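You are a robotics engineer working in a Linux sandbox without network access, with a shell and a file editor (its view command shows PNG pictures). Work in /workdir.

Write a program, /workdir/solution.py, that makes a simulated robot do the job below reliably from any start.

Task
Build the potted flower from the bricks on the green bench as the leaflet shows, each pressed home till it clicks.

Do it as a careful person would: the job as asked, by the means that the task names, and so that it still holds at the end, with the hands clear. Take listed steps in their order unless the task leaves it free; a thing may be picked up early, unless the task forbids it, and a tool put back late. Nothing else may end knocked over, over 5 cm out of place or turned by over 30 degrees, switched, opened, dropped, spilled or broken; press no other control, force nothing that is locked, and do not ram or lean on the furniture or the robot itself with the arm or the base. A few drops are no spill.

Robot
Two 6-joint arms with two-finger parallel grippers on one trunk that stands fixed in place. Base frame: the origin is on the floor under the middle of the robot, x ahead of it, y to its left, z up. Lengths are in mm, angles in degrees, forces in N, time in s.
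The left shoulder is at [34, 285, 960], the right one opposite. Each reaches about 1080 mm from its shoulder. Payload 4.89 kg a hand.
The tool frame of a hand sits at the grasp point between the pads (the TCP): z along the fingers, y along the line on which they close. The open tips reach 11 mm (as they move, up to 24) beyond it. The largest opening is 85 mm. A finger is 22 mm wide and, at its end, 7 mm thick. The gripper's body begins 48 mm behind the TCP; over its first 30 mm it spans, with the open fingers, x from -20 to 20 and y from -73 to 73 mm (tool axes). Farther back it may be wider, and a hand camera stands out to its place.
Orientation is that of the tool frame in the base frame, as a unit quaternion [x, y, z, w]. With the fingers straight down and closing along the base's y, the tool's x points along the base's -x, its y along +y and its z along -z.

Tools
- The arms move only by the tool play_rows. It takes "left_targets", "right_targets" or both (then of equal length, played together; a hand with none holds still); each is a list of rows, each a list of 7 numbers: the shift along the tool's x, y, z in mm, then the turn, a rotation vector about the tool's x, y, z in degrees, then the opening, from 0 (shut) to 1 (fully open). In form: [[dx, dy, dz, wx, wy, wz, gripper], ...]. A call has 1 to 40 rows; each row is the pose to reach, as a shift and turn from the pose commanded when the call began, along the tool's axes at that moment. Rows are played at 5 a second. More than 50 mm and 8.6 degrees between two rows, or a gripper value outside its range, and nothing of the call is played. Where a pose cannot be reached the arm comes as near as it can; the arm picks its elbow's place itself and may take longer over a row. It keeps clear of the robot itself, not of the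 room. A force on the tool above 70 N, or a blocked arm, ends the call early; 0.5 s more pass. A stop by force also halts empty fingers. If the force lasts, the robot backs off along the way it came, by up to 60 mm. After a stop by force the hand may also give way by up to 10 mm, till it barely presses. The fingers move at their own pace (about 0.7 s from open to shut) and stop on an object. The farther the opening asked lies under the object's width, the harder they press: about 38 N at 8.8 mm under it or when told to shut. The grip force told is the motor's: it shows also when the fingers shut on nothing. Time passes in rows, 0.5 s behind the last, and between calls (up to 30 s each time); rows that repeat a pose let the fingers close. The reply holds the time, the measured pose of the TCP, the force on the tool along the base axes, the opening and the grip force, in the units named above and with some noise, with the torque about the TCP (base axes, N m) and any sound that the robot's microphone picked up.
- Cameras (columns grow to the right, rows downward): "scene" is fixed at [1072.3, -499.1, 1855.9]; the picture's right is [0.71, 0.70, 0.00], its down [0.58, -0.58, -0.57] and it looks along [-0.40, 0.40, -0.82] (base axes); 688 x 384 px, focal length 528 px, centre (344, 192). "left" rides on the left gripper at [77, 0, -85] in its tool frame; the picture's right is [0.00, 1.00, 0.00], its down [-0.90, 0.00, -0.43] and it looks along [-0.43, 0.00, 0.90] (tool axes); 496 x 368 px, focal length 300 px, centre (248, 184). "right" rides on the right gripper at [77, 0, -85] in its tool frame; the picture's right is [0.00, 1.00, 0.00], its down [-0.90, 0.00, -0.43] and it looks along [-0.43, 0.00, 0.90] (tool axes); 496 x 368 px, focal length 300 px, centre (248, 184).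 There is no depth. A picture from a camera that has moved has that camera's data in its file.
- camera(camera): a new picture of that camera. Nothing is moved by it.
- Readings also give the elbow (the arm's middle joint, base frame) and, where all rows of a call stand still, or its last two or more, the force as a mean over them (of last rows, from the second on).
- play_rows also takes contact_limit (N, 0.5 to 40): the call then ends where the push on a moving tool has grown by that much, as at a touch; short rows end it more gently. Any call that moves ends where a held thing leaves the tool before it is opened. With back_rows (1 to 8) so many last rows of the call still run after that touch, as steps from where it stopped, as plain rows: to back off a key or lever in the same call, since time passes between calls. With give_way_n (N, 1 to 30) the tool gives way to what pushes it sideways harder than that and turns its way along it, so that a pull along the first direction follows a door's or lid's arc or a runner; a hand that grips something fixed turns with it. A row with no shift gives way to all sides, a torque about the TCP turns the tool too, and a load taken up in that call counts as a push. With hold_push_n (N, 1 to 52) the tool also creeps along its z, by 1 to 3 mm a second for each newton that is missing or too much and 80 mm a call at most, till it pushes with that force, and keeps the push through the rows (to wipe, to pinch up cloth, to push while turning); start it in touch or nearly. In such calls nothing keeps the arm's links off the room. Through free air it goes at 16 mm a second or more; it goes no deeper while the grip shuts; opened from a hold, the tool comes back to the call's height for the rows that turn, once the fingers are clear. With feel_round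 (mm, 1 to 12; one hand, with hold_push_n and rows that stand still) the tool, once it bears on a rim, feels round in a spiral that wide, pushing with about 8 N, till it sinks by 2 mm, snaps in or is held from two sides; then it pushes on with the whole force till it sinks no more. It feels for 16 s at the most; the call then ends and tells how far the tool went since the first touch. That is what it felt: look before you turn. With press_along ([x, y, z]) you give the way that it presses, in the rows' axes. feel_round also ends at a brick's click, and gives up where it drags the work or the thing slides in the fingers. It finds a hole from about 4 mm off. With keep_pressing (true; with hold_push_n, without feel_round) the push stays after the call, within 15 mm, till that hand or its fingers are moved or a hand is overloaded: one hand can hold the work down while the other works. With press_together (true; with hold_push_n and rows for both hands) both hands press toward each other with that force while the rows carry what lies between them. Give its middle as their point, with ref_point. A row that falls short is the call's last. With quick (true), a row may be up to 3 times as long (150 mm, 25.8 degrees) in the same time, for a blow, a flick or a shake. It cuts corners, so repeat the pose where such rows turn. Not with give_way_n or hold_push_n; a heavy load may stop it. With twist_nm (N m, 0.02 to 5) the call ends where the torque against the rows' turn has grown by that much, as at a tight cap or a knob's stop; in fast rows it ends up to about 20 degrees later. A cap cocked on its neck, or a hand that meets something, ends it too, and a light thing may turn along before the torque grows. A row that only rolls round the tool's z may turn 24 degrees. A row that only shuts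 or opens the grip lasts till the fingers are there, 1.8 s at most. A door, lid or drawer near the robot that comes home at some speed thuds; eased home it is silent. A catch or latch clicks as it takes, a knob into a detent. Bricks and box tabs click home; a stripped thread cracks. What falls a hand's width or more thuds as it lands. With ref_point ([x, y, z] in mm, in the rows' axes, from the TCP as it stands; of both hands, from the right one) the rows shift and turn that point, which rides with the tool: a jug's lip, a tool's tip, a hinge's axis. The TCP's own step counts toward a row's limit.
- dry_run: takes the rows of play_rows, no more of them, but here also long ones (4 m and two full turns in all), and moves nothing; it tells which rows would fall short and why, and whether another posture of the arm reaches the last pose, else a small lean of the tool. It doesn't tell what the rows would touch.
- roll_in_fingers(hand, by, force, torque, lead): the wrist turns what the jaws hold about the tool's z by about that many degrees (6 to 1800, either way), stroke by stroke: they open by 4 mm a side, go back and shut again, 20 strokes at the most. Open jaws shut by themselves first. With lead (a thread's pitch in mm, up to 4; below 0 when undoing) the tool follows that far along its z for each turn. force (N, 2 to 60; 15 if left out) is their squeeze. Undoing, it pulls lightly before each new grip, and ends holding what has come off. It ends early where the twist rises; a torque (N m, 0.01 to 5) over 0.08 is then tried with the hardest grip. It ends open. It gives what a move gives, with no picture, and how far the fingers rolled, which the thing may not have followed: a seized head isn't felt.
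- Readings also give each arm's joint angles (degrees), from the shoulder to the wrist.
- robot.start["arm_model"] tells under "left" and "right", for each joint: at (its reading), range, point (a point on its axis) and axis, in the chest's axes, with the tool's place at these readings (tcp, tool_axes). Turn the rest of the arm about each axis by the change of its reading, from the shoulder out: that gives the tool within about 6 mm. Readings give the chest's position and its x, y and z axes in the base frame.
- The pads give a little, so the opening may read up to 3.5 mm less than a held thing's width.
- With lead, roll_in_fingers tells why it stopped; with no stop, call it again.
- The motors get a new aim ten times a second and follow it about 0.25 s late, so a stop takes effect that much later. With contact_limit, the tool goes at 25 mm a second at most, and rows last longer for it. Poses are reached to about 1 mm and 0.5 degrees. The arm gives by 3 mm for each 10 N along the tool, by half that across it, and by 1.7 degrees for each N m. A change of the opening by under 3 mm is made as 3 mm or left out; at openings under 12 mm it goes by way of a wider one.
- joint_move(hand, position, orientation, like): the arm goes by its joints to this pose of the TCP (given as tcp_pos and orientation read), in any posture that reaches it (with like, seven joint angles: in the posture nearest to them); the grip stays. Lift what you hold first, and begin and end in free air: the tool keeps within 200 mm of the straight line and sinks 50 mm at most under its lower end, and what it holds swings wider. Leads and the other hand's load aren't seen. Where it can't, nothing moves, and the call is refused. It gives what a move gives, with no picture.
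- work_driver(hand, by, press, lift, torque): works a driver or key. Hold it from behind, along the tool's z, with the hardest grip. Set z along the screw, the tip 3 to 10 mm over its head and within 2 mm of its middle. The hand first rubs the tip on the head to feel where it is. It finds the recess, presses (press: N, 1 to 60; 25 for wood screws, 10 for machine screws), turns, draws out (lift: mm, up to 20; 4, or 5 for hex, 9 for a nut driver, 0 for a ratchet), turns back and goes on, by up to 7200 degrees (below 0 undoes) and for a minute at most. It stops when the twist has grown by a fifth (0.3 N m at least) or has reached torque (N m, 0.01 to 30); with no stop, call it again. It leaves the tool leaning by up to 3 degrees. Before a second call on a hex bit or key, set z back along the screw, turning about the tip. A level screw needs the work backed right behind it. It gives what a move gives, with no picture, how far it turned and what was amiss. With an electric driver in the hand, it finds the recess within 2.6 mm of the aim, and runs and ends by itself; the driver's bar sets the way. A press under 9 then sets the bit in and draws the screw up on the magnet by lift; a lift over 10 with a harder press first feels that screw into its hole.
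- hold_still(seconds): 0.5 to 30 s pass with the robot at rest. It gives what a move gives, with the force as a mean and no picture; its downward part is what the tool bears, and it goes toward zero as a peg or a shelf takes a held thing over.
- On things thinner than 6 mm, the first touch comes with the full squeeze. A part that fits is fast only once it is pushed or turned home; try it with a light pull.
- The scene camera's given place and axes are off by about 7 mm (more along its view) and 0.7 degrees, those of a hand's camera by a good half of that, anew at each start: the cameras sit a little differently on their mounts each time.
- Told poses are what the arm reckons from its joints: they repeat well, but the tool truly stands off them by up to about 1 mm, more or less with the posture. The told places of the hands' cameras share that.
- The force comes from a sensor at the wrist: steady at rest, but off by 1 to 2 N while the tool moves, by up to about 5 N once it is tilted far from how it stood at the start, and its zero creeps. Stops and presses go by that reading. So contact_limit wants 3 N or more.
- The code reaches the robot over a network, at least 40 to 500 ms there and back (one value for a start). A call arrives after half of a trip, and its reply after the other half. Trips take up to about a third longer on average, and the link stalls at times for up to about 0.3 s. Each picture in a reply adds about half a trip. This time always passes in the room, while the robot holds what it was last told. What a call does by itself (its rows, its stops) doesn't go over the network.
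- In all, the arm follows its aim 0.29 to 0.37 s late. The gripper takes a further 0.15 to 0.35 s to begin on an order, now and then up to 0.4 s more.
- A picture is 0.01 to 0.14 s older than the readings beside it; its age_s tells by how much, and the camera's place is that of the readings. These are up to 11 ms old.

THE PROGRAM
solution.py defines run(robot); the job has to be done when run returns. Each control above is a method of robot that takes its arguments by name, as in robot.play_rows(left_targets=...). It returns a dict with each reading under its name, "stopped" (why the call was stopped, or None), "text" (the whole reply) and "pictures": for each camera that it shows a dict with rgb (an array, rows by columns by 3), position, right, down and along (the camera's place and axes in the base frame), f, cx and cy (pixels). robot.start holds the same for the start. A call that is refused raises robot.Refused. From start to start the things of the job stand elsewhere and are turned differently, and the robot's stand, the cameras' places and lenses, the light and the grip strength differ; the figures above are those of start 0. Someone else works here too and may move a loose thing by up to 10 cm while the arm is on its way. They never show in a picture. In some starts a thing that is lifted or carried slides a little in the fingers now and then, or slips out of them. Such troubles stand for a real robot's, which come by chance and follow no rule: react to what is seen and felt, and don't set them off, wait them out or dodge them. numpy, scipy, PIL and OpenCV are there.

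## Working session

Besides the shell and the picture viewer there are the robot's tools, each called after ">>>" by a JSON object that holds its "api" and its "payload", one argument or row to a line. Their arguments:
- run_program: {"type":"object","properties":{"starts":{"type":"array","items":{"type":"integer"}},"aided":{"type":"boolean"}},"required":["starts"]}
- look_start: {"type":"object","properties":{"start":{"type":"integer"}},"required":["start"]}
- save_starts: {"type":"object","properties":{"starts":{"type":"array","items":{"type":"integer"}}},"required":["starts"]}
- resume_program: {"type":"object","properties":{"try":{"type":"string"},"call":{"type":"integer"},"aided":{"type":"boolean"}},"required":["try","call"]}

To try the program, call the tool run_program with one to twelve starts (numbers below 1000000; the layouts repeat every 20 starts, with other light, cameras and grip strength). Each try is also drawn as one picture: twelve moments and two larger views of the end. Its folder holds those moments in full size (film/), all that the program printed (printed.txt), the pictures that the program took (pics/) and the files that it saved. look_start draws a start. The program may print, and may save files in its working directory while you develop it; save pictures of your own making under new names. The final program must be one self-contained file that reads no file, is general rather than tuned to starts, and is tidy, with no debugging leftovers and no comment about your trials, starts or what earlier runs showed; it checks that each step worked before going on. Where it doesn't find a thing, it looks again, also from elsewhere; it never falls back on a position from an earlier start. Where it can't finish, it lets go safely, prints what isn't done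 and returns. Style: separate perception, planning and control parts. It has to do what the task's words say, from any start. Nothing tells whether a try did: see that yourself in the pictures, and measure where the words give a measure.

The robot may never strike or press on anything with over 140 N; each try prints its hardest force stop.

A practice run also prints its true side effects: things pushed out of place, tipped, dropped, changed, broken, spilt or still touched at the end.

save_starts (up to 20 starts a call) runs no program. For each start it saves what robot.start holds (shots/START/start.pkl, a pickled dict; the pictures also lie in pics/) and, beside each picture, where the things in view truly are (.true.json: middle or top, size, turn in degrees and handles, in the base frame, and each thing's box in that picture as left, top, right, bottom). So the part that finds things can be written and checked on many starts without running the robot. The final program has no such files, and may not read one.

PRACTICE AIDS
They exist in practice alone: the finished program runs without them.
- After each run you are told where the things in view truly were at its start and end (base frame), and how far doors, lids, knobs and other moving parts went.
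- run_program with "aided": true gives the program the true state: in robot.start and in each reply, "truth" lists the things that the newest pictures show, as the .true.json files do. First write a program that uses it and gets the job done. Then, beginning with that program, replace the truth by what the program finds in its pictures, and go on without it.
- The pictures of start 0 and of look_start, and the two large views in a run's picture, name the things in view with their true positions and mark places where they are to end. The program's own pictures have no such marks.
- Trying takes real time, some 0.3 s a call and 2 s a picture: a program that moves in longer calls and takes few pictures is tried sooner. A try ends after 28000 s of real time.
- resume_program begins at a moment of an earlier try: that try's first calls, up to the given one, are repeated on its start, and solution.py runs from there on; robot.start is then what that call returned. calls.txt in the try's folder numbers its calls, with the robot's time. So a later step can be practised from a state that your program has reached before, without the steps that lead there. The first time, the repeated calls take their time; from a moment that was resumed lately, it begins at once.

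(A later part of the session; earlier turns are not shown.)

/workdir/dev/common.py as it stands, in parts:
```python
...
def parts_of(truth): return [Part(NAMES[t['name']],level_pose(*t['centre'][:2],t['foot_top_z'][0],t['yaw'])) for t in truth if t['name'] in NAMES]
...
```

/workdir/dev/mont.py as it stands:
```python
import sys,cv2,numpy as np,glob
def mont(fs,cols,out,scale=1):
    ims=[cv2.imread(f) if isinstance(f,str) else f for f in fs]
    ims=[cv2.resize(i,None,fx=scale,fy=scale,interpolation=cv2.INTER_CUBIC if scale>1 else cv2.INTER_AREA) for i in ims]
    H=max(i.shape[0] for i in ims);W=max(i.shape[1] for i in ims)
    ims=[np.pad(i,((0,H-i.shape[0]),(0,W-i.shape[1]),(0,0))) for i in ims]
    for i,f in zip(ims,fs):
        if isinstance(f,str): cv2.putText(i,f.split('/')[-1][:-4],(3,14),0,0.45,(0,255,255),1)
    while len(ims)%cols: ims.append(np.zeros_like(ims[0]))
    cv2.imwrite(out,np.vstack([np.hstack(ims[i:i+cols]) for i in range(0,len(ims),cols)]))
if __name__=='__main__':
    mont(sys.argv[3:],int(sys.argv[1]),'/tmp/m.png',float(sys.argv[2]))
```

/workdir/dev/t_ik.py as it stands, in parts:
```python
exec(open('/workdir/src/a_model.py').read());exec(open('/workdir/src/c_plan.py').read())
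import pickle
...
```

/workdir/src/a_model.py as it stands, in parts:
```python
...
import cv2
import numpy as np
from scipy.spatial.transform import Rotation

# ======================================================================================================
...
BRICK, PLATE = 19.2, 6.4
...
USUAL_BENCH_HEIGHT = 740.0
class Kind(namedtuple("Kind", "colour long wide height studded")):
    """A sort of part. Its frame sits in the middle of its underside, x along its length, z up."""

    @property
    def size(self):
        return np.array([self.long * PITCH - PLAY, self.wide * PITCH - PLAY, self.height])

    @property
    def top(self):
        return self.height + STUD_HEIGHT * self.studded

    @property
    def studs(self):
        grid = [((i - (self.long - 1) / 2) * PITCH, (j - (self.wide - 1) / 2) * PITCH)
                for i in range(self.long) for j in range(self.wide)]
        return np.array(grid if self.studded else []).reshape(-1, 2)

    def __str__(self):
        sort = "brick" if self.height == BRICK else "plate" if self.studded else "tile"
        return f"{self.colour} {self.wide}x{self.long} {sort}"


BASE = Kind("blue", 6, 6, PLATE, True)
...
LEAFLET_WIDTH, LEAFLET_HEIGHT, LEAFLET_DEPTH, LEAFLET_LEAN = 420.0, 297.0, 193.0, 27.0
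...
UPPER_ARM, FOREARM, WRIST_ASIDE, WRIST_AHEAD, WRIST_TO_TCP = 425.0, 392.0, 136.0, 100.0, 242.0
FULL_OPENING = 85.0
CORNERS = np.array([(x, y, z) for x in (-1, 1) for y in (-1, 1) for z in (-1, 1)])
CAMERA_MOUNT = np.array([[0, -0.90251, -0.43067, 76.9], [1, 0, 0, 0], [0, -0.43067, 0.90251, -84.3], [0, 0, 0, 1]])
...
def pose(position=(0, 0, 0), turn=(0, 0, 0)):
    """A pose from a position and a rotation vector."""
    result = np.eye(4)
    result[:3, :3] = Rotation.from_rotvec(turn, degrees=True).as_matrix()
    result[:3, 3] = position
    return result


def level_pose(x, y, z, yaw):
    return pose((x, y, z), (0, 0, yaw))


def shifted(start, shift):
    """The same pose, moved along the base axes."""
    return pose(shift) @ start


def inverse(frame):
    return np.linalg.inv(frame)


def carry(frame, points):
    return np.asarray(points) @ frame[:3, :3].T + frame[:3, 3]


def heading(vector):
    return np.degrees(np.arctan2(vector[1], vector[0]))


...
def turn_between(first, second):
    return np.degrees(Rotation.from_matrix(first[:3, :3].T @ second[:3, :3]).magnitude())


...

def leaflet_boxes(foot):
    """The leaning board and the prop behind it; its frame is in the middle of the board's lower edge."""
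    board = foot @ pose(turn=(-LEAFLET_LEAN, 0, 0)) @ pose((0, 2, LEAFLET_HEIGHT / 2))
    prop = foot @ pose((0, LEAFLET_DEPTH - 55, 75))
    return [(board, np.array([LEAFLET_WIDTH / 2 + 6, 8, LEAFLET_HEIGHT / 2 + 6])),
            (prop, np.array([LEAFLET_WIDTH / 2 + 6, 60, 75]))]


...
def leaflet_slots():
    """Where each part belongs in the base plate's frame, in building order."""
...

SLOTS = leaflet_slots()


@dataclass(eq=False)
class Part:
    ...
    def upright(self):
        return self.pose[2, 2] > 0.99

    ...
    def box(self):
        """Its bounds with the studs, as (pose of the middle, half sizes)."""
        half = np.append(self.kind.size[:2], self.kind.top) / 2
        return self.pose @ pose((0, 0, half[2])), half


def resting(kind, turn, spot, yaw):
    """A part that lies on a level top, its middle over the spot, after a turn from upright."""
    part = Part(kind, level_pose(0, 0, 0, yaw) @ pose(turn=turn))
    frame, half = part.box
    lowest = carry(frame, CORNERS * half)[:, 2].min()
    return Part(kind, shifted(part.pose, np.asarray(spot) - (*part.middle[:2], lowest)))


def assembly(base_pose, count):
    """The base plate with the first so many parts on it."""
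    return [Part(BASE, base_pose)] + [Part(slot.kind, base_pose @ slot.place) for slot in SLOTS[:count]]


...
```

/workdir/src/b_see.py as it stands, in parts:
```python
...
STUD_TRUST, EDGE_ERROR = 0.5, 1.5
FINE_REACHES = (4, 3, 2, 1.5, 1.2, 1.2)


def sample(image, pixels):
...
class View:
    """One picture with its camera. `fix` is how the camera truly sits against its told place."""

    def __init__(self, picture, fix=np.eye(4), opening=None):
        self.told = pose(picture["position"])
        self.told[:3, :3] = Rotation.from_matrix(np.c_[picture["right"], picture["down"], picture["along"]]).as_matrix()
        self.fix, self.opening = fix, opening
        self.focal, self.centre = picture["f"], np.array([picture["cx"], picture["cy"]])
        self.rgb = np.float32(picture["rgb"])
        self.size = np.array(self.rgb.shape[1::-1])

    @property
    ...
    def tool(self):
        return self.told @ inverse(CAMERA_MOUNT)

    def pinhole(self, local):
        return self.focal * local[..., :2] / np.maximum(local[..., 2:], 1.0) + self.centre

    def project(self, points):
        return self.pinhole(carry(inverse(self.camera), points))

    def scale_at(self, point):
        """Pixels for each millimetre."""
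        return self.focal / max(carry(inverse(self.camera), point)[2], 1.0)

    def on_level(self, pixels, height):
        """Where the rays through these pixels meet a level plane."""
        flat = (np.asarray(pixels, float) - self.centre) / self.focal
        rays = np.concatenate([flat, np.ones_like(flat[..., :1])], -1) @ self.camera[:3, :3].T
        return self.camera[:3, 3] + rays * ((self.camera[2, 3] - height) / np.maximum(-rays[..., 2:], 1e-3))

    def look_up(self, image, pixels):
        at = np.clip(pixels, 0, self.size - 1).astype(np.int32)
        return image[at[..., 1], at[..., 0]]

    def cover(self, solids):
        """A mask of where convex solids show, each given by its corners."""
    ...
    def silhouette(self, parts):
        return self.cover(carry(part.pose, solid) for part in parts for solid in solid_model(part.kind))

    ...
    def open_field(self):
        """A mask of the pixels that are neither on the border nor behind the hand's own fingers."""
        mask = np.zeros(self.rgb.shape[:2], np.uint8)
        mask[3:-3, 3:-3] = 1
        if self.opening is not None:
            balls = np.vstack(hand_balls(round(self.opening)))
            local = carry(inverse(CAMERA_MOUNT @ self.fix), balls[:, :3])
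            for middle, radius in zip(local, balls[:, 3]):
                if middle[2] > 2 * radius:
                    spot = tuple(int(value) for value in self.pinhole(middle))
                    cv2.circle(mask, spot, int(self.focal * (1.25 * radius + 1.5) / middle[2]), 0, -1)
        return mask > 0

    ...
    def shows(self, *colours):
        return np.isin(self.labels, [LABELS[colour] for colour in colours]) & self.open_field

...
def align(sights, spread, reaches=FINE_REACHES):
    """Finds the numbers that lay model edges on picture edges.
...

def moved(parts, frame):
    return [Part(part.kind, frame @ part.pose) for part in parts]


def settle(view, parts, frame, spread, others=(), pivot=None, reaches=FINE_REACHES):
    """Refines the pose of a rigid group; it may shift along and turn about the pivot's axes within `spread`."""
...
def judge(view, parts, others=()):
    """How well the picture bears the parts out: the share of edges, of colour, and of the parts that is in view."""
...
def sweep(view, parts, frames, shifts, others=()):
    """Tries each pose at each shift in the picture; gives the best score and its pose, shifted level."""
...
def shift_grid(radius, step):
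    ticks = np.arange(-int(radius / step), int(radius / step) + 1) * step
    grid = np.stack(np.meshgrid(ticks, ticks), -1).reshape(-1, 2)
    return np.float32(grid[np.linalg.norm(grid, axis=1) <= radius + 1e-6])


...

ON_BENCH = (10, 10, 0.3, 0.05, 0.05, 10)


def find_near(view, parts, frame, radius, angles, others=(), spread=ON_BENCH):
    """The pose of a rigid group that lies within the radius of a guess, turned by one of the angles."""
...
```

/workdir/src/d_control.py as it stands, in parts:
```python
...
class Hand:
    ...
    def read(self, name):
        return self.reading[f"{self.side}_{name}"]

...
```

```bash
cd /workdir; python3 - <<'E'
s=open('src/a_model.py').read()
s=s.replace('''import numpy as np
from scipy.spatial''','''import numpy as np
from scipy.optimize import least_squares
from scipy.spatial''')
s=s.replace('''    def __str__(self):
        sort''','''    @property
    def symmetry(self):
        """The smallest turn about its upright that leaves it looking the same."""
        return 90 if self.long == self.wide else 180

    def __str__(self):
        sort''')
s=s.replace('''def leaflet_boxes(foot):
    """The leaning board and the prop behind it; its frame is in the middle of the board's lower edge."""
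    board = foot @ pose(turn=(-LEAFLET_LEAN, 0, 0)) @ pose((0, 2, LEAFLET_HEIGHT / 2))
    prop = foot @ pose((0, LEAFLET_DEPTH - 55, 75))
    return [(board, np.array([LEAFLET_WIDTH / 2 + 6, 8, LEAFLET_HEIGHT / 2 + 6])),
            (prop, np.array([LEAFLET_WIDTH / 2 + 6, 60, 75]))]
''','''def leaflet_boxes(foot, margin):
    """The leaning board and the prop behind it; their frame is in the middle of the board's lower edge."""
    board = foot @ pose(turn=(-LEAFLET_LEAN, 0, 0)) @ pose((0, 2, LEAFLET_HEIGHT / 2))
    prop = foot @ pose((0, LEAFLET_DEPTH - 55, 75))
    return [(board, np.array([LEAFLET_WIDTH / 2, 2, LEAFLET_HEIGHT / 2]) + margin),
            (prop, np.array([LEAFLET_WIDTH / 2, 55, 75]) + margin)]


def corners_of(box):
    frame, half = box
    return carry(frame, CORNERS * half)
''')
s=s.replace('''    frame, half = part.box
    lowest = carry(frame, CORNERS * half)[:, 2].min()
''','''    lowest = corners_of(part.box)[:, 2].min()
''')
s=s.replace('''def assembly(base_pose, count):''','''def moved(parts, frame):
    return [Part(part.kind, frame @ part.pose) for part in parts]


def assembly(base_pose, count):''')
s=s.replace('''SLOTS = leaflet_slots()
''','''SLOTS = leaflet_slots()
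KINDS = tuple(dict.fromkeys(slot.kind for slot in SLOTS))
''')
s=s.replace('''FULL_OPENING = 85.0
''','''FULL_OPENING, FINGER_WIDTH = 85.0, 22.0
''')
open('src/a_model.py','w').write(s)
s=open('src/b_see.py').read()
s=s.replace('''def moved(parts, frame):
    return [Part(part.kind, frame @ part.pose) for part in parts]


''','')
open('src/b_see.py','w').write(s)
E
cat > src/b_see3.py <<'E'


UPRIGHT, UPSIDE_DOWN, ON_SIDE, ON_END = (0, 0, 0), (180, 0, 0), (90, 0, 0), (0, 90, 0)
Fit = namedtuple("Fit", "part edges filled covered seen")


def grown(mask, pixels):
    return cv2.dilate(np.uint8(mask), cv2.getStructuringElement(cv2.MORPH_ELLIPSE, (2 * pixels + 1,) * 2)) > 0


def colour_mask(view, colour):
    mask = view.shows(colour, "grey") if colour in ("black", "white") else view.shows(colour)
    mask = cv2.morphologyEx(np.uint8(mask), cv2.MORPH_OPEN, np.ones((3, 3), np.uint8))
    return cv2.morphologyEx(mask, cv2.MORPH_CLOSE, np.ones((5, 5), np.uint8)) > 0


def blobs(view, mask, level, least=250, most=16000):
    """The mask's patches of a likely size (in square mm) that lie beside some bench, and where they are."""
    count, numbers, stats, middles = cv2.connectedComponentsWithStats(np.uint8(mask))
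    for number in range(1, count):
        spot = view.on_level(middles[number], level)
        if stats[number, 4] > 40 and least < stats[number, 4] / view.scale_at(spot) ** 2 < most:
            blob = numbers == number
            rim = grown(blob, 7) & ~grown(blob, 3) & view.open_field
            if rim.any() and view.shows("bench")[rim].mean() > 0.2:
                yield blob, spot


def blob_frame(view, blob, level):
    """The middle and the diagonal of the smallest rectangle round a blob, seen as lying at that level."""
    middle, sides, _ = cv2.minAreaRect(np.float32(view.on_level(np.argwhere(blob)[:, ::-1] + 0.5, level)[:, :2]))
    return middle, np.hypot(*sides)


def fit_blob(view, blob, free, kind, turn, bench, others):
    """The best way for a part to lie in a blob, and how far its silhouette and the blob agree."""
    middle, diagonal = blob_frame(view, blob, resting(kind, turn, (0, 0, bench), 0).middle[2])
    guess = resting(kind, turn, (*middle, bench), 0)
    is_whole = not (grown(blob, 3) & ~free).any()
    radius = np.clip((diagonal - np.hypot(*kind.size[:2])) / 2, 7 if is_whole else kind.size[0] / 2, 50)
    angles = np.arange(0, 360 if turn in (ON_SIDE, ON_END) else kind.symmetry, 7.5)
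    pivot = pose(guess.middle)
    group = moved([guess], inverse(pivot))
    part = moved(group, find_near(view, group, pivot, radius, angles, others, view.spread))[0]
    match, shape = judge(view, [part], others), view.silhouette([part])
    near = grown(shape, int(6 * view.scale_at(part.middle)) + 2)
    common = (shape & blob).sum()
    return Fit(shifted_to(part, guess.middle[2]), match.edges, common / max((shape & free).sum(), 1),
               common / max((near & blob).sum(), 1), match.seen)


def shifted_to(part, height):
    return Part(part.kind, shifted(part.pose, (0, 0, height - part.middle[2])))


def merit(fit):
    return 1.5 * fit.edges + fit.filled + fit.covered


def parts_in_blob(view, blob, free, colour, bench, others):
    """The parts that explain a blob: upright if that fits well, else in whichever way fits best."""
    found, kinds = [], [kind for kind in KINDS if kind.colour == colour]
    while blob.sum() > 60 and len(found) < 4:
        best = max((fit_blob(view, blob, free, kind, UPRIGHT, bench, others) for kind in kinds), key=merit)
        if best.seen > 0.6 and merit(best) < 3.1:
            fallen = max((fit_blob(view, blob, free, kind, turn, bench, others) for kind in kinds
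                          for turn in (UPSIDE_DOWN, ON_SIDE, ON_END) if turn == UPSIDE_DOWN or kind.height == BRICK
                          if turn != ON_END or kind.long > kind.wide), key=merit)
            best = fallen if merit(fallen) > merit(best) + 0.1 and fallen.seen > 0.8 else best
        if best.seen < 0.6 or best.edges < 0.6 or best.filled < 0.65 or best.covered < 0.78 or merit(best) < 2.65:
            break
        found.append(best.part)
        taken = grown(view.silhouette([best.part]), 2)
        rest = cv2.morphologyEx(np.uint8(blob & ~taken), cv2.MORPH_OPEN, np.ones((5, 5), np.uint8)) > 0
        blob, free = rest, free & ~taken
    return found


def held_pose(view, held):
    """Where the part truly sits between the fingers (tool frame), or None if it does not show there."""
    group, expected = [Part(held.kind, np.eye(4))], view.tool @ held.pose
    pivot = view.tool @ pose(held.middle)
    fits = [settle(view, group, expected, (3, 1, 0.4, 0.3, 0.4, 0.5), pivot=pivot),
            settle(view, group, expected, (5, 1, 4, 0.5, 6, 0.7), pivot=pivot, reaches=(7, 5) + FINE_REACHES)]
    scores = [judge(view, moved(group, fit)).edges for fit in fits]
    if max(scores) < 0.75:
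        trials = [pivot @ pose((x, 0, z), (0, pitch, 0)) @ inverse(pivot) @ expected for x in range(-18, 19, 3)
                  for z in range(-3, 13, 3) for pitch in range(-30, 31, 6)]
        rough = sweep(view, group, trials, shift_grid(3, 1.5))[1]
        fits.append(settle(view, group, rough, (5, 1, 4, 0.5, 6, 0.7), pivot=pivot))
        scores.append(judge(view, moved(group, fits[-1])).edges)
    has_slid = np.linalg.norm(fits[1][:3, 3] - fits[0][:3, 3]) > 1.2 or turn_between(*fits[:2]) > 1.2
    scores[0] += 0.0 if has_slid else 0.05
    return inverse(view.tool) @ fits[np.argmax(scores)] if max(scores) > 0.6 else None


def calibrate(views, base):
    """How the camera truly sits against its told place, from close views of the bare base plate; None if unsure."""
    plate = [Part(BASE, np.eye(4))]
    fits = [(view, find_near(view, plate, base, 18, range(-6, 7, 3), spread=ANY_HEIGHT)) for view in views]
    fits = [(view, fit) for view, fit in fits if judge(view, moved(plate, fit)).edges > 0.65]
    if len(fits) < 3:
        return None
    corners, spread = corners_of(plate[0].box), np.array([4, 4, 4, 0.4, 0.4, 0.4, 20, 20, 20])

    def sights(numbers):
        frame = base @ level_pose(*numbers[6:8], 0, numbers[8])
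        return [(view, view.told @ pose(numbers[:3], numbers[3:6]), plate, frame, ()) for view, _ in fits]

    def misses(numbers):
        return np.concatenate([view.pinhole(carry(inverse(camera) @ frame, corners)) - view.project(carry(fit, corners))
                               for (view, camera, _, frame, _), (_, fit) in zip(sights(numbers), fits)]).ravel()

    rough = least_squares(lambda numbers: np.append(misses(numbers), numbers / spread), np.zeros(9)).x
    if np.sqrt(np.mean(misses(rough) ** 2)) > 1.2:
        return None
    numbers = rough + align(lambda change: sights(rough + change), spread, FINE_REACHES[2:])
    return pose(numbers[:3], numbers[3:6])


CELL = 15.0
CELLS = np.stack(np.meshgrid(np.arange(0, 1230, CELL), np.arange(-1230, 1230, CELL), indexing="ij"), -1)


def well_seen(cameras, points):
    """For each hand camera and point: whether a part there would show whole and large enough."""
    local = np.einsum("nmi,nij->nmj", points - cameras[:, None, :3, 3], cameras[:, :3, :3])
    depth = np.maximum(local[..., 2], 1.0)
    return ((depth < 480) & (np.abs(local[..., 0]) + 40 < 0.78 * depth)
            & (local[..., 1] - 40 > -0.58 * depth) & (local[..., 1] + 20 < 0.16 * depth))


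class Worktop:
    """What the pictures so far tell about the bench and the things on it."""

    def __init__(self):
        self.height = USUAL_BENCH_HEIGHT
        self.leaflet, self.leaflet_margin = None, 30.0
        self.base, self.built = None, 0
        self.loose = []
        self.fresh, self.plant_is_fresh = [], False
        self.bare, self.hinted = np.zeros((2, *CELLS.shape[:2]), bool)
        self.looked = np.zeros(CELLS.shape[:2])

    @property
    def cells(self):
        return np.dstack([CELLS, np.full(CELLS.shape[:2], self.height)])

    @property
    def plant(self):
        return [] if self.base is None else assembly(self.base, self.built)

    @property
    def fixtures(self):
        return [] if self.leaflet is None else leaflet_boxes(self.leaflet, self.leaflet_margin)

    @property
    def interest(self):
        """How much each cell is worth looking at."""
        return (0.02 + grown(self.bare, 4) + 40 * self.hinted) * 0.1 ** self.looked

    def missing(self):
        """The kinds of which fewer lie in sight than the rest of the flower needs."""
        needed, known = [slot.kind for slot in SLOTS[self.built:]], [part.kind for part in self.loose]
        return [kind for kind in KINDS if needed.count(kind) > known.count(kind)]

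    def hint(self, spot, radius, afresh=True):
        near = np.linalg.norm(CELLS - spot[:2], axis=2) < radius
        self.hinted |= near
        if afresh:
            self.looked[near] = 0

    def unexplained(self, view, parts):
        """A mask of the picture without the leaflet and these parts."""
        known = view.cover(corners_of(box) for box in self.fixtures[:1]) | grown(view.silhouette(parts), 2)
        return view.open_field & ~known

    def note_bench(self, view):
        bench = cv2.morphologyEx(np.uint8(view.shows("bench")), cv2.MORPH_CLOSE, np.ones((5, 5), np.uint8))
        count, numbers, stats, _ = cv2.connectedComponentsWithStats(bench)
        if count > 1:
            largest = (numbers == 1 + stats[1:, 4].argmax()) & view.open_field
            self.bare |= view.look_up(largest, view.project(self.cells))

    def take_overview(self, view):
        """From the fixed camera: where the bench lies, and where something of a wanted colour shows."""
        self.note_bench(view)
        free = self.unexplained(view, self.plant + self.loose)
        for colour in {kind.colour for kind in self.missing() + [BASE]}:
            for _, spot in blobs(view, colour_mask(view, colour) & free, self.height + 10, least=400):
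                self.hint(spot, 20)

    def take_in(self, view, held=()):
        """From a hand's camera: brings the plant and the loose parts up to date."""
        self.note_bench(view)
        self.follow_plant(view, list(held))
        self.follow_loose(view, self.plant + list(held))
        in_sight = view.look_up(self.unexplained(view, self.plant + list(held)), view.project(self.cells))
        self.looked += in_sight & well_seen(view.camera[None], self.cells.reshape(-1, 3)).reshape(in_sight.shape)

    def follow_plant(self, view, held):
        model, found = assembly(np.eye(4), self.built), None

        def fit(guess, radius, angles):
            frame = find_near(view, model, guess, radius, angles, held, view.spread)
            match = judge(view, moved(model, frame), held)
            return frame if match.edges > 0.65 and match.colour > 0.5 and match.seen > 0.5 else None

        expected = 0.0 if self.base is None else judge(view, self.plant, held).seen
        if expected > 0.5:
            found = fit(self.base, 6, (0,))
        if found is None:
            yaw = 0 if self.base is None else heading(self.base[:3, 0])
            blue = colour_mask(view, BASE.colour) & self.unexplained(view, held)
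            for blob, _ in blobs(view, blue, self.height + PLATE, least=900):
                guess = level_pose(*blob_frame(view, blob, self.height + PLATE)[0], self.height, yaw)
                if found is None:
                    found = fit(find_near(view, model, guess, 40, range(-42, 43, 6), held, view.spread), 8, (-3, 0, 3))
        self.plant_is_fresh = found is not None
        if found is not None:
            self.base = level_pose(*found[:2, 3], self.height, heading(found[:3, 0]))
        elif expected > 0.5:
            self.hint(self.base[:3, 3], 150, afresh=False)

    def follow_loose(self, view, others):
        free, self.fresh = self.unexplained(view, others), []
        for colour in dict.fromkeys(kind.colour for kind in KINDS):
            for blob, spot in blobs(view, colour_mask(view, colour) & free, self.height + 10):
                found = parts_in_blob(view, blob, free, colour, self.height, others)
                self.fresh += [part for part in found if not any(clash(part, other) for other in self.fresh + others)]
                if not found and colour in [kind.colour for kind in self.missing()]:
                    self.hint(spot, 20, afresh=False)
        kept = []
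        for part in self.loose:
            if any(clash(part, other) for other in self.fresh):
                continue
            shape = view.silhouette([part])
            if judge(view, [part], others).seen < 0.5 or (shape & free).sum() < 0.5 * shape.sum():
                kept.append(part)
                continue
            again = Part(part.kind, settle(view, [Part(part.kind, np.eye(4))], part.pose, view.spread, others))
            if judge(view, [again], others).edges > 0.72:
                self.fresh.append(shifted_to(again, part.middle[2]))
            elif view.shows("bench")[shape & free].mean() < 0.5:
                kept.append(part)
            else:
                self.hint(part.middle, 130)
        self.loose = kept + self.fresh


def clash(first, second):
    """Whether two parts would have to stand in each other."""
    def inside(part, other):
        frame, half = other.box
        core = carry(part.box[0], np.vstack([CORNERS, np.zeros(3)]) * np.maximum(part.box[1] - 6, 0))
        return (np.abs(carry(inverse(frame), core)) < half).all(1).any()

    return inside(first, second) or inside(second, first)
E
python3 - <<'E'
s=open('/workdir/src/b_see.py').read()
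s=s.replace('''ON_BENCH = (10, 10, 0.3, 0.05, 0.05, 10)


''','')
s=s.replace('''FINE_REACHES = (4, 3, 2, 1.5, 1.2, 1.2)
''','''FINE_REACHES = (4, 3, 2, 1.5, 1.2, 1.2)
ON_BENCH, ANY_HEIGHT = (10, 10, 0.3, 0.05, 0.05, 10), (10, 10, 8, 0.5, 0.5, 10)
''')
s=s.replace('''    """One picture with its camera. `fix` is how the camera truly sits against its told place."""

    def __init__(self, picture, fix=np.eye(4), opening=None):''','''    """One picture with its camera. `fix` is how the camera truly sits against its told place, if that is known."""

    def __init__(self, picture, fix=None, opening=None):''')
s=s.replace('''        self.fix, self.opening = fix, opening
''','''        self.picture, self.opening = picture, opening
        self.fix, self.spread, self.doubt = (np.eye(4), ANY_HEIGHT, 6.0) if fix is None else (fix, ON_BENCH, 1.5)
''')
s=s.replace("(1.25 * radius + 1.5)","(1.25 * radius + self.doubt)")
open('/workdir/src/b_see.py','w').write(s)
E
cat > dev/t_top.py <<'E'
exec(open('/workdir/dev/common.py').read())
for s,lf in ((0,(526,227,740,0)),(17,(598,173,740,-1.4))):
    L=pickle.load(open(f'/workdir/runs/008_start{s}/log.pkl','rb'));fix=pickle.load(open(f'/tmp/fix{s}.pkl','rb'))
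    top=Worktop();top.leaflet=level_pose(*lf);top.leaflet_margin=6
    for n,e in enumerate(L[:60 if s==0 else 33]):
        t=time.time();T=parts_of(e['truth'])
        if e['tag']=='scene': top.take_overview(View(e['pic']));print(top.bare.sum(),top.hinted.sum());continue
        v=View(e['pic'],fix if n>3 else None,e['reading']['right_width']);held=[]
        if 'built' in e: top.built=e['built']
        if e['tag']=='place':
            h=Part(Kind(*e['kind']),e['held']);hp=held_pose(v,h);held=[Part(h.kind,v.tool@hp)]
        if e['tag']=='calib' and top.built==0:
            b=[p for p in T if p.kind==BASE][0];top.base=b.pose
        top.take_in(v,held);bad=[];worst=0
        for p in top.fresh:
            d=min([np.linalg.norm(p.middle-q.middle) for q in T if q.kind==p.kind],default=999)
            if d>(3 if n>3 else 8) or not p.upright: bad.append((str(p.kind),p.middle.round(),round(d,1),p.upright))
            else: worst=max(worst,d)
        print(s,n,e['tag'],len(top.fresh),len(top.loose),top.plant_is_fresh,round(worst,1),bad,round(time.time()-t,1))
E
cd dev; python3 t_top.py | paste - - 
```

```text
1791 145	0 1 survey 11 11 True 5.6 [('red 2x4 brick', array([736., -28., 754.]), np.float64(7.0), np.False_), ('red 2x2 brick', array([767.,  84., 754.]), np.float64(8.0), np.False_)] 2.4
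0 2 survey 7 14 True 5.0 [('red 2x4 brick', array([706., 129., 754.]), np.float64(6.5), np.False_), ('red 2x4 brick', array([737., -28., 754.]), np.float64(6.8), np.False_)] 3.6	0 3 survey 4 14 False 5.4 [] 1.2
0 4 survey2 10 14 True 1.6 [] 2.3	0 5 survey2 9 14 True 1.4 [('red 2x4 brick', array([735., -31., 754.]), np.float64(6.4), np.False_)] 2.5
0 6 survey2 6 14 True 1.6 [('red 2x2 brick', array([771.,  81., 754.]), np.float64(4.7), np.False_)] 3.2	0 7 survey2 4 14 False 1.2 [] 1.6
0 8 calib 3 14 True 1.3 [] 1.5	0 9 calib 1 14 True 1.1 [] 0.9
0 10 calib 3 14 True 1.2 [] 1.6	0 11 calib 1 14 True 0.4 [] 1.3
0 12 pick 3 14 False 1.3 [] 0.5	0 13 place 2 14 True 1.0 [] 1.3
0 14 check 2 14 True 0.9 [] 1.3	0 15 pick 3 13 True 1.2 [] 1.9
0 16 place 0 13 True 0 [] 0.8	0 17 check 1 12 True 0.5 [] 1.5
0 18 pick 3 13 False 0.9 [] 4.2	0 19 place 1 13 True 0.9 [] 1.2
0 20 check 3 13 True 1.4 [] 1.3	0 21 pick 2 13 True 0.8 [] 4.3
0 22 place 0 13 True 0 [] 0.6	0 23 check 1 13 True 0.8 [] 0.8
0 24 pick 2 13 False 1.3 [] 3.3	0 25 place 3 13 True 0.7 [] 1.8
0 26 check 4 13 True 1.1 [] 1.7	0 27 pick 2 12 False 0.7 [] 2.6
0 28 place 2 11 True 1.1 [] 1.2	0 29 check 3 11 True 0.9 [('red 2x2 brick', array([703., 110., 750.]), np.float64(75.2), np.True_)] 1.1
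0 30 pick 3 11 False 0.4 [] 0.8	0 31 place 2 11 True 1.2 [] 2.8
0 32 check 2 11 True 1.3 [] 2.5	0 33 pick 2 10 False 0.8 [] 1.5
0 34 place 1 10 True 1.4 [] 2.8	0 35 check 2 10 True 1.4 [] 2.3
0 36 pick 1 9 False 0.8 [] 1.0	0 37 place 2 9 True 1.6 [] 3.0
0 38 check 2 9 True 1.7 [] 2.6	0 39 pick 2 9 False 1.0 [] 1.1
0 40 pick 2 9 False 1.0 [] 2.1	0 41 place 0 8 True 0 [] 2.3
0 42 check 1 8 True 1.3 [] 2.6	0 43 pick 2 7 False 0.5 [] 1.5
0 44 place 1 7 True 0 [('red 2x2 brick', array([736., -44., 756.]), np.float64(130.3), np.False_)] 4.2	0 45 check 1 7 True 1.0 [] 1.8
0 46 pick 1 6 False 0.2 [] 0.4	0 47 place 0 6 True 0 [] 2.4
0 48 check 1 6 True 1.3 [] 2.4	0 49 pick 2 6 False 1.0 [] 0.9
0 50 place 0 5 True 0 [] 4.5	0 51 check 1 5 True 1.0 [] 3.6
0 52 pick 1 5 False 1.0 [] 1.6	0 53 place 0 5 True 0 [] 0.9
0 54 check 0 4 True 0 [] 0.7	0 55 pick 1 4 False 1.2 [] 1.9
0 56 place 0 4 True 0 [] 1.0	0 57 check 0 4 True 0 [] 2.7
1738 127	17 1 survey 15 15 True 3.0 [('orange 2x4 brick', array([ 766., -137.,  754.]), np.float64(5.1), np.False_), ('green 2x2 brick', array([ 798., -204.,  754.]), np.float64(6.2), np.False_), ('red 2x2 brick', array([452., 112., 754.]), np.float64(4.5), np.False_), ('red 2x4 brick', array([742., -54., 754.]), np.float64(4.7), np.False_), ('red 2x4 brick', array([843., -36., 754.]), np.float64(5.0), np.False_), ('red 2x2 brick', array([ 931., -129.,  754.]), np.float64(6.7), np.False_), ('yellow 2x2 brick', array([593., 117., 754.]), np.float64(5.0), np.False_)] 4.0
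17 2 survey 10 15 True 3.8 [('green 2x2 brick', array([ 801., -204.,  754.]), np.float64(4.3), np.False_), ('red 2x4 brick', array([744., -53., 754.]), np.float64(4.3), np.False_), ('red 2x2 brick', array([ 935., -128.,  754.]), np.float64(4.5), np.False_)] 3.2	17 3 survey 5 15 False 2.8 [('red 2x2 brick', array([ 936., -128.,  754.]), np.float64(4.3), np.False_)] 2.2
17 4 survey2 9 15 True 1.3 [] 1.5	17 5 survey2 10 15 True 2.7 [('red 2x4 brick', array([739., -53., 754.]), np.float64(5.9), np.False_), ('red 2x4 brick', array([840., -34., 754.]), np.float64(6.7), np.False_)] 2.8
17 6 survey2 7 15 True 1.2 [('red 2x4 brick', array([842., -35., 754.]), np.float64(5.0), np.False_)] 2.9	17 7 survey2 5 15 False 1.0 [('red 2x2 brick', array([ 934., -127.,  754.]), np.float64(4.7), np.False_)] 1.7
17 8 calib 2 15 True 0.7 [] 3.0	17 9 calib 1 15 True 0.7 [] 1.6
17 10 calib 4 15 True 0.8 [] 1.4	17 11 calib 2 15 True 0.8 [] 1.1
17 12 pick 2 15 False 1.3 [] 3.0	17 13 place 2 15 True 1.1 [] 1.5
17 14 check 3 15 True 1.0 [] 1.6	17 15 pick 4 15 True 1.2 [] 1.2
17 16 place 0 15 True 0 [] 1.6	17 17 check 1 15 True 1.7 [] 1.7
17 18 pick 1 15 True 0.8 [] 2.8	17 19 place 3 14 True 0.8 [] 1.8
17 20 check 3 14 True 1.7 [] 1.5	17 21 pick 3 14 False 1.0 [] 2.5
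17 22 place 2 13 True 0.9 [] 1.4	17 23 check 2 12 True 0.6 [] 1.9
17 24 pick 2 12 False 0.9 [] 1.2	17 25 place 1 11 True 0.4 [] 1.0
17 26 check 1 11 True 0.4 [] 1.4	17 27 pick 1 10 False 0.6 [] 1.5
17 28 place 0 10 True 0 [] 0.7	17 29 check 0 9 True 0 [] 1.1
17 30 pick 1 9 False 0.7 [] 2.9	17 31 place 0 9 True 0 [] 0.6
17 32 check 0 9 True 0 [] 2.1	
```

```bash
cd /workdir; python3 - <<'E'
s=open('src/b_see3.py').read()
a=s.index('def fit_blob');b=s.index('def held_pose')
s=s[:a]+'''def weigh(view, part, mask, free, others):
    """How far a part's edges and silhouette agree with the picture and with the mask of its colour."""
    match, shape = judge(view, [part], others), view.silhouette([part])
    near = grown(shape, int(6 * view.scale_at(part.middle)) + 2)
    common, shown = (shape & mask).sum(), (shape & free).sum()
    level = Part(part.kind, part.pose)
    return Fit(level, match.edges, common / max(shown, 1), common / max((near & mask).sum(), 1),
               min(match.seen, shown / max(shape.sum(), 1)))


def merit(fit):
    return 1.5 * fit.edges + fit.filled + fit.covered


def fit_blob(view, blob, free, kind, turn, bench, others):
    """The best way for a part to lie in a blob after a turn from upright."""
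    middle, diagonal = blob_frame(view, blob, resting(kind, turn, (0, 0, bench), 0).middle[2])
    guess = resting(kind, turn, (*middle, bench), 0)
    is_whole = not (grown(blob, 3) & ~free).any()
    radius = np.clip((diagonal - np.hypot(*kind.size[:2])) / 2, 7 if is_whole else kind.size[0] / 2, 50)
    angles = np.arange(0, 360 if turn in (ON_SIDE, ON_END) else kind.symmetry, 7.5)
    pivot = pose(guess.middle)
    group = moved([guess], inverse(pivot))
    part = moved(group, find_near(view, group, pivot, radius, angles, others, view.spread))[0]
    return weigh(view, part, blob, free, others)


def put_down(part, bench):
    """The part set exactly on the bench."""
    return Part(part.kind, shifted(part.pose, (0, 0, bench - corners_of(part.box)[:, 2].min())))


def parts_in_blob(view, blob, free, colour, bench, others):
    """The parts that explain a blob: upright if that fits well, else in whichever way fits best."""
    found, kinds = [], [kind for kind in KINDS if kind.colour == colour]
    while blob.sum() > 60 and len(found) < 4:
        best = max((fit_blob(view, blob, free, kind, UPRIGHT, bench, others) for kind in kinds), key=merit)
        if best.seen > 0.8 and merit(best) < 2.9:
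            fallen = max((fit_blob(view, blob, free, kind, turn, bench, others) for kind in kinds
                          for turn in (UPSIDE_DOWN, ON_SIDE, ON_END) if turn == UPSIDE_DOWN or kind.height == BRICK
                          if turn != ON_END or kind.long > kind.wide), key=merit)
            best = fallen if merit(fallen) > merit(best) + 0.35 else best
        taken = grown(view.silhouette([best.part]), 2)
        could_be_other = not best.part.upright or best.part.kind.long < max(kind.long for kind in kinds)
        if (best.seen < 0.7 or best.edges < 0.6 or best.filled < 0.65 or best.covered < 0.78 or merit(best) < 2.65
                or could_be_other and free[grown(taken, 2)].mean() < 0.97):
            break
        found.append(put_down(best.part, bench))
        blob = cv2.morphologyEx(np.uint8(blob & ~taken), cv2.MORPH_OPEN, np.ones((5, 5), np.uint8)) > 0
    return found


'''+s[b:]
s=s.replace('''    level = Part(part.kind, part.pose)
    return Fit(level,''','''    return Fit(part,''')
a=s.index('    def follow_loose');b=s.index('def clash')
s=s[:a]+'''    def follow_loose(self, view, others):
        free = self.unexplained(view, others)
        masks = {kind.colour: colour_mask(view, kind.colour) & free for kind in KINDS}
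        fresh, out_of_sight, doubtful = [], [], []
        for part in self.loose:
            fit = weigh(view, part, masks[part.kind.colour], free, others)
            if fit.seen < 0.5:
                out_of_sight.append(part)
                continue
            frame = find_near(view, [Part(part.kind, np.eye(4))], part.pose, 4, (0,), others, view.spread)
            fit = weigh(view, Part(part.kind, frame), masks[part.kind.colour], free, others)
            if fit.edges > 0.68 and fit.covered > 0.88 and merit(fit) > 2.6:
                fresh.append(put_down(fit.part, self.height))
            else:
                doubtful.append(part)
        free &= ~grown(view.silhouette(fresh), 2)
        for colour, mask in masks.items():
            for blob, spot in blobs(view, mask & free, self.height + 10):
                found = parts_in_blob(view, blob, free, colour, self.height, others)
                fresh += [part for part in found if not any(clash(part, other) for other in fresh + others)]
                if not found and colour in [kind.colour for kind in self.missing()]:
                    self.hint(spot, 20, afresh=False)
        gone = [part for part in doubtful if view.shows("bench")[view.silhouette([part]) & view.open_field].mean() > 0.6]
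        for part in gone:
            self.hint(part.middle, 130)
        self.fresh = fresh
        self.loose = fresh + [part for part in out_of_sight + doubtful
                              if part not in gone and not any(clash(part, other) for other in fresh)]


'''+s[b:]
open('src/b_see3.py','w').write(s)
E
cd dev; python3 t_top.py | paste - - - | sed 's/np.float64//g; s/array//g'
```

```text
1791 145	0 1 survey 11 11 True 5.6 [] 2.0	0 2 survey 7 14 True 5.3 [] 1.9
0 3 survey 4 14 False 5.3 [] 1.0	0 4 survey2 10 14 True 1.5 [] 1.3	0 5 survey2 9 14 True 1.4 [] 1.2
0 6 survey2 6 14 True 1.6 [] 1.8	0 7 survey2 4 14 False 1.2 [] 1.2	0 8 calib 3 14 True 1.3 [] 0.5
0 9 calib 1 14 True 1.1 [] 0.8	0 10 calib 3 14 True 1.2 [] 1.3	0 11 calib 1 14 True 0.4 [] 1.2
0 12 pick 3 14 False 1.3 [] 0.2	0 13 place 2 14 True 1.0 [] 0.9	0 14 check 2 14 True 0.9 [] 0.8
0 15 pick 3 13 True 1.1 [] 0.3	0 16 place 0 13 True 0 [] 0.8	0 17 check 1 12 True 0.5 [] 1.4
0 18 pick 3 13 False 0.9 [] 3.0	0 19 place 1 13 True 0.9 [] 1.3	0 20 check 3 13 True 1.3 [] 1.1
0 21 pick 2 13 True 0.8 [] 3.1	0 22 place 0 13 True 0 [] 0.7	0 23 check 1 13 True 0.8 [] 0.6
0 24 pick 2 13 False 1.3 [] 30.6	0 25 place 3 13 True 0.7 [] 0.7	0 26 check 4 13 True 1.1 [] 0.4
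0 27 pick 2 12 False 0.7 [] 1.3	0 28 place 2 11 True 1.1 [] 0.7	0 29 check 3 11 True 1.2 [] 0.3
0 30 pick 3 11 False 0.4 [] 0.2	0 31 place 2 11 True 1.2 [] 2.1	0 32 check 2 11 True 1.3 [] 0.9
0 33 pick 2 10 False 0.8 [] 0.9	0 34 place 1 10 True 1.4 [] 2.3	0 35 check 2 10 True 1.4 [] 1.6
0 36 pick 1 9 False 0.8 [] 0.9	0 37 place 2 9 True 1.5 [] 2.4	0 38 check 2 9 True 1.6 [] 2.0
0 39 pick 2 9 False 1.0 [] 1.0	0 40 pick 2 9 False 1.0 [] 1.5	0 41 place 0 8 True 0 [] 2.4
0 42 check 1 8 True 1.3 [] 2.3	0 43 pick 2 7 False 0.5 [] 1.2	0 44 place 0 7 True 0 [] 3.1
0 45 check 1 7 True 1.0 [] 1.7	0 46 pick 1 6 False 0.2 [] 0.2	0 47 place 0 6 True 0 [] 2.4
0 48 check 1 6 True 1.3 [] 2.0	0 49 pick 2 6 False 1.1 [] 0.3	0 50 place 0 5 True 0 [] 3.2
0 51 check 0 5 True 0 [] 2.0	0 52 pick 1 5 False 1.0 [] 1.2	0 53 place 0 5 True 0 [] 0.8
0 54 check 0 4 True 0 [] 0.7	0 55 pick 1 4 False 1.2 [] 1.6	0 56 place 0 4 True 0 [] 0.9
0 57 check 0 4 True 0 [] 1.2	1738 127	17 1 survey 14 14 True 3.0 [] 2.1
17 2 survey 10 15 True 3.8 [] 1.2	17 3 survey 5 15 False 2.9 [] 1.2	17 4 survey2 9 15 True 1.3 [] 0.6
17 5 survey2 10 15 True 2.7 [] 0.9	17 6 survey2 7 15 True 1.2 [] 0.8	17 7 survey2 5 15 False 1.0 [] 0.7
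17 8 calib 2 15 True 0.7 [] 1.9	17 9 calib 1 15 True 0.6 [] 1.2	17 10 calib 4 15 True 0.8 [] 0.5
17 11 calib 2 15 True 0.8 [] 0.5	17 12 pick 2 15 False 1.3 [] 2.2	17 13 place 2 15 True 1.1 [] 0.8
17 14 check 3 15 True 1.0 [] 0.5	17 15 pick 4 15 True 1.1 [] 0.3	17 16 place 0 15 True 0 [] 0.9
17 17 check 1 15 True 1.7 [] 1.0	17 18 pick 1 15 True 0.8 [] 2.4	17 19 place 3 14 True 0.8 [] 0.7
17 20 check 3 14 True 1.7 [] 0.6	17 21 pick 3 14 False 1.0 [] 1.5	17 22 place 2 13 True 0.9 [] 0.4
17 23 check 2 12 True 0.6 [] 0.9	17 24 pick 2 12 False 0.8 [] 1.1	17 25 place 1 11 True 0.4 [] 0.6
17 26 check 1 11 True 0.4 [] 1.0	17 27 pick 1 10 False 0.6 [] 1.1	17 28 place 0 10 True 0 [] 0.6
17 29 check 0 9 True 0 [] 1.1	17 30 pick 1 9 False 0.7 [] 2.8	17 31 place 0 9 True 0 [] 0.5
17 32 check 0 9 True 0 [] 1.8		
```

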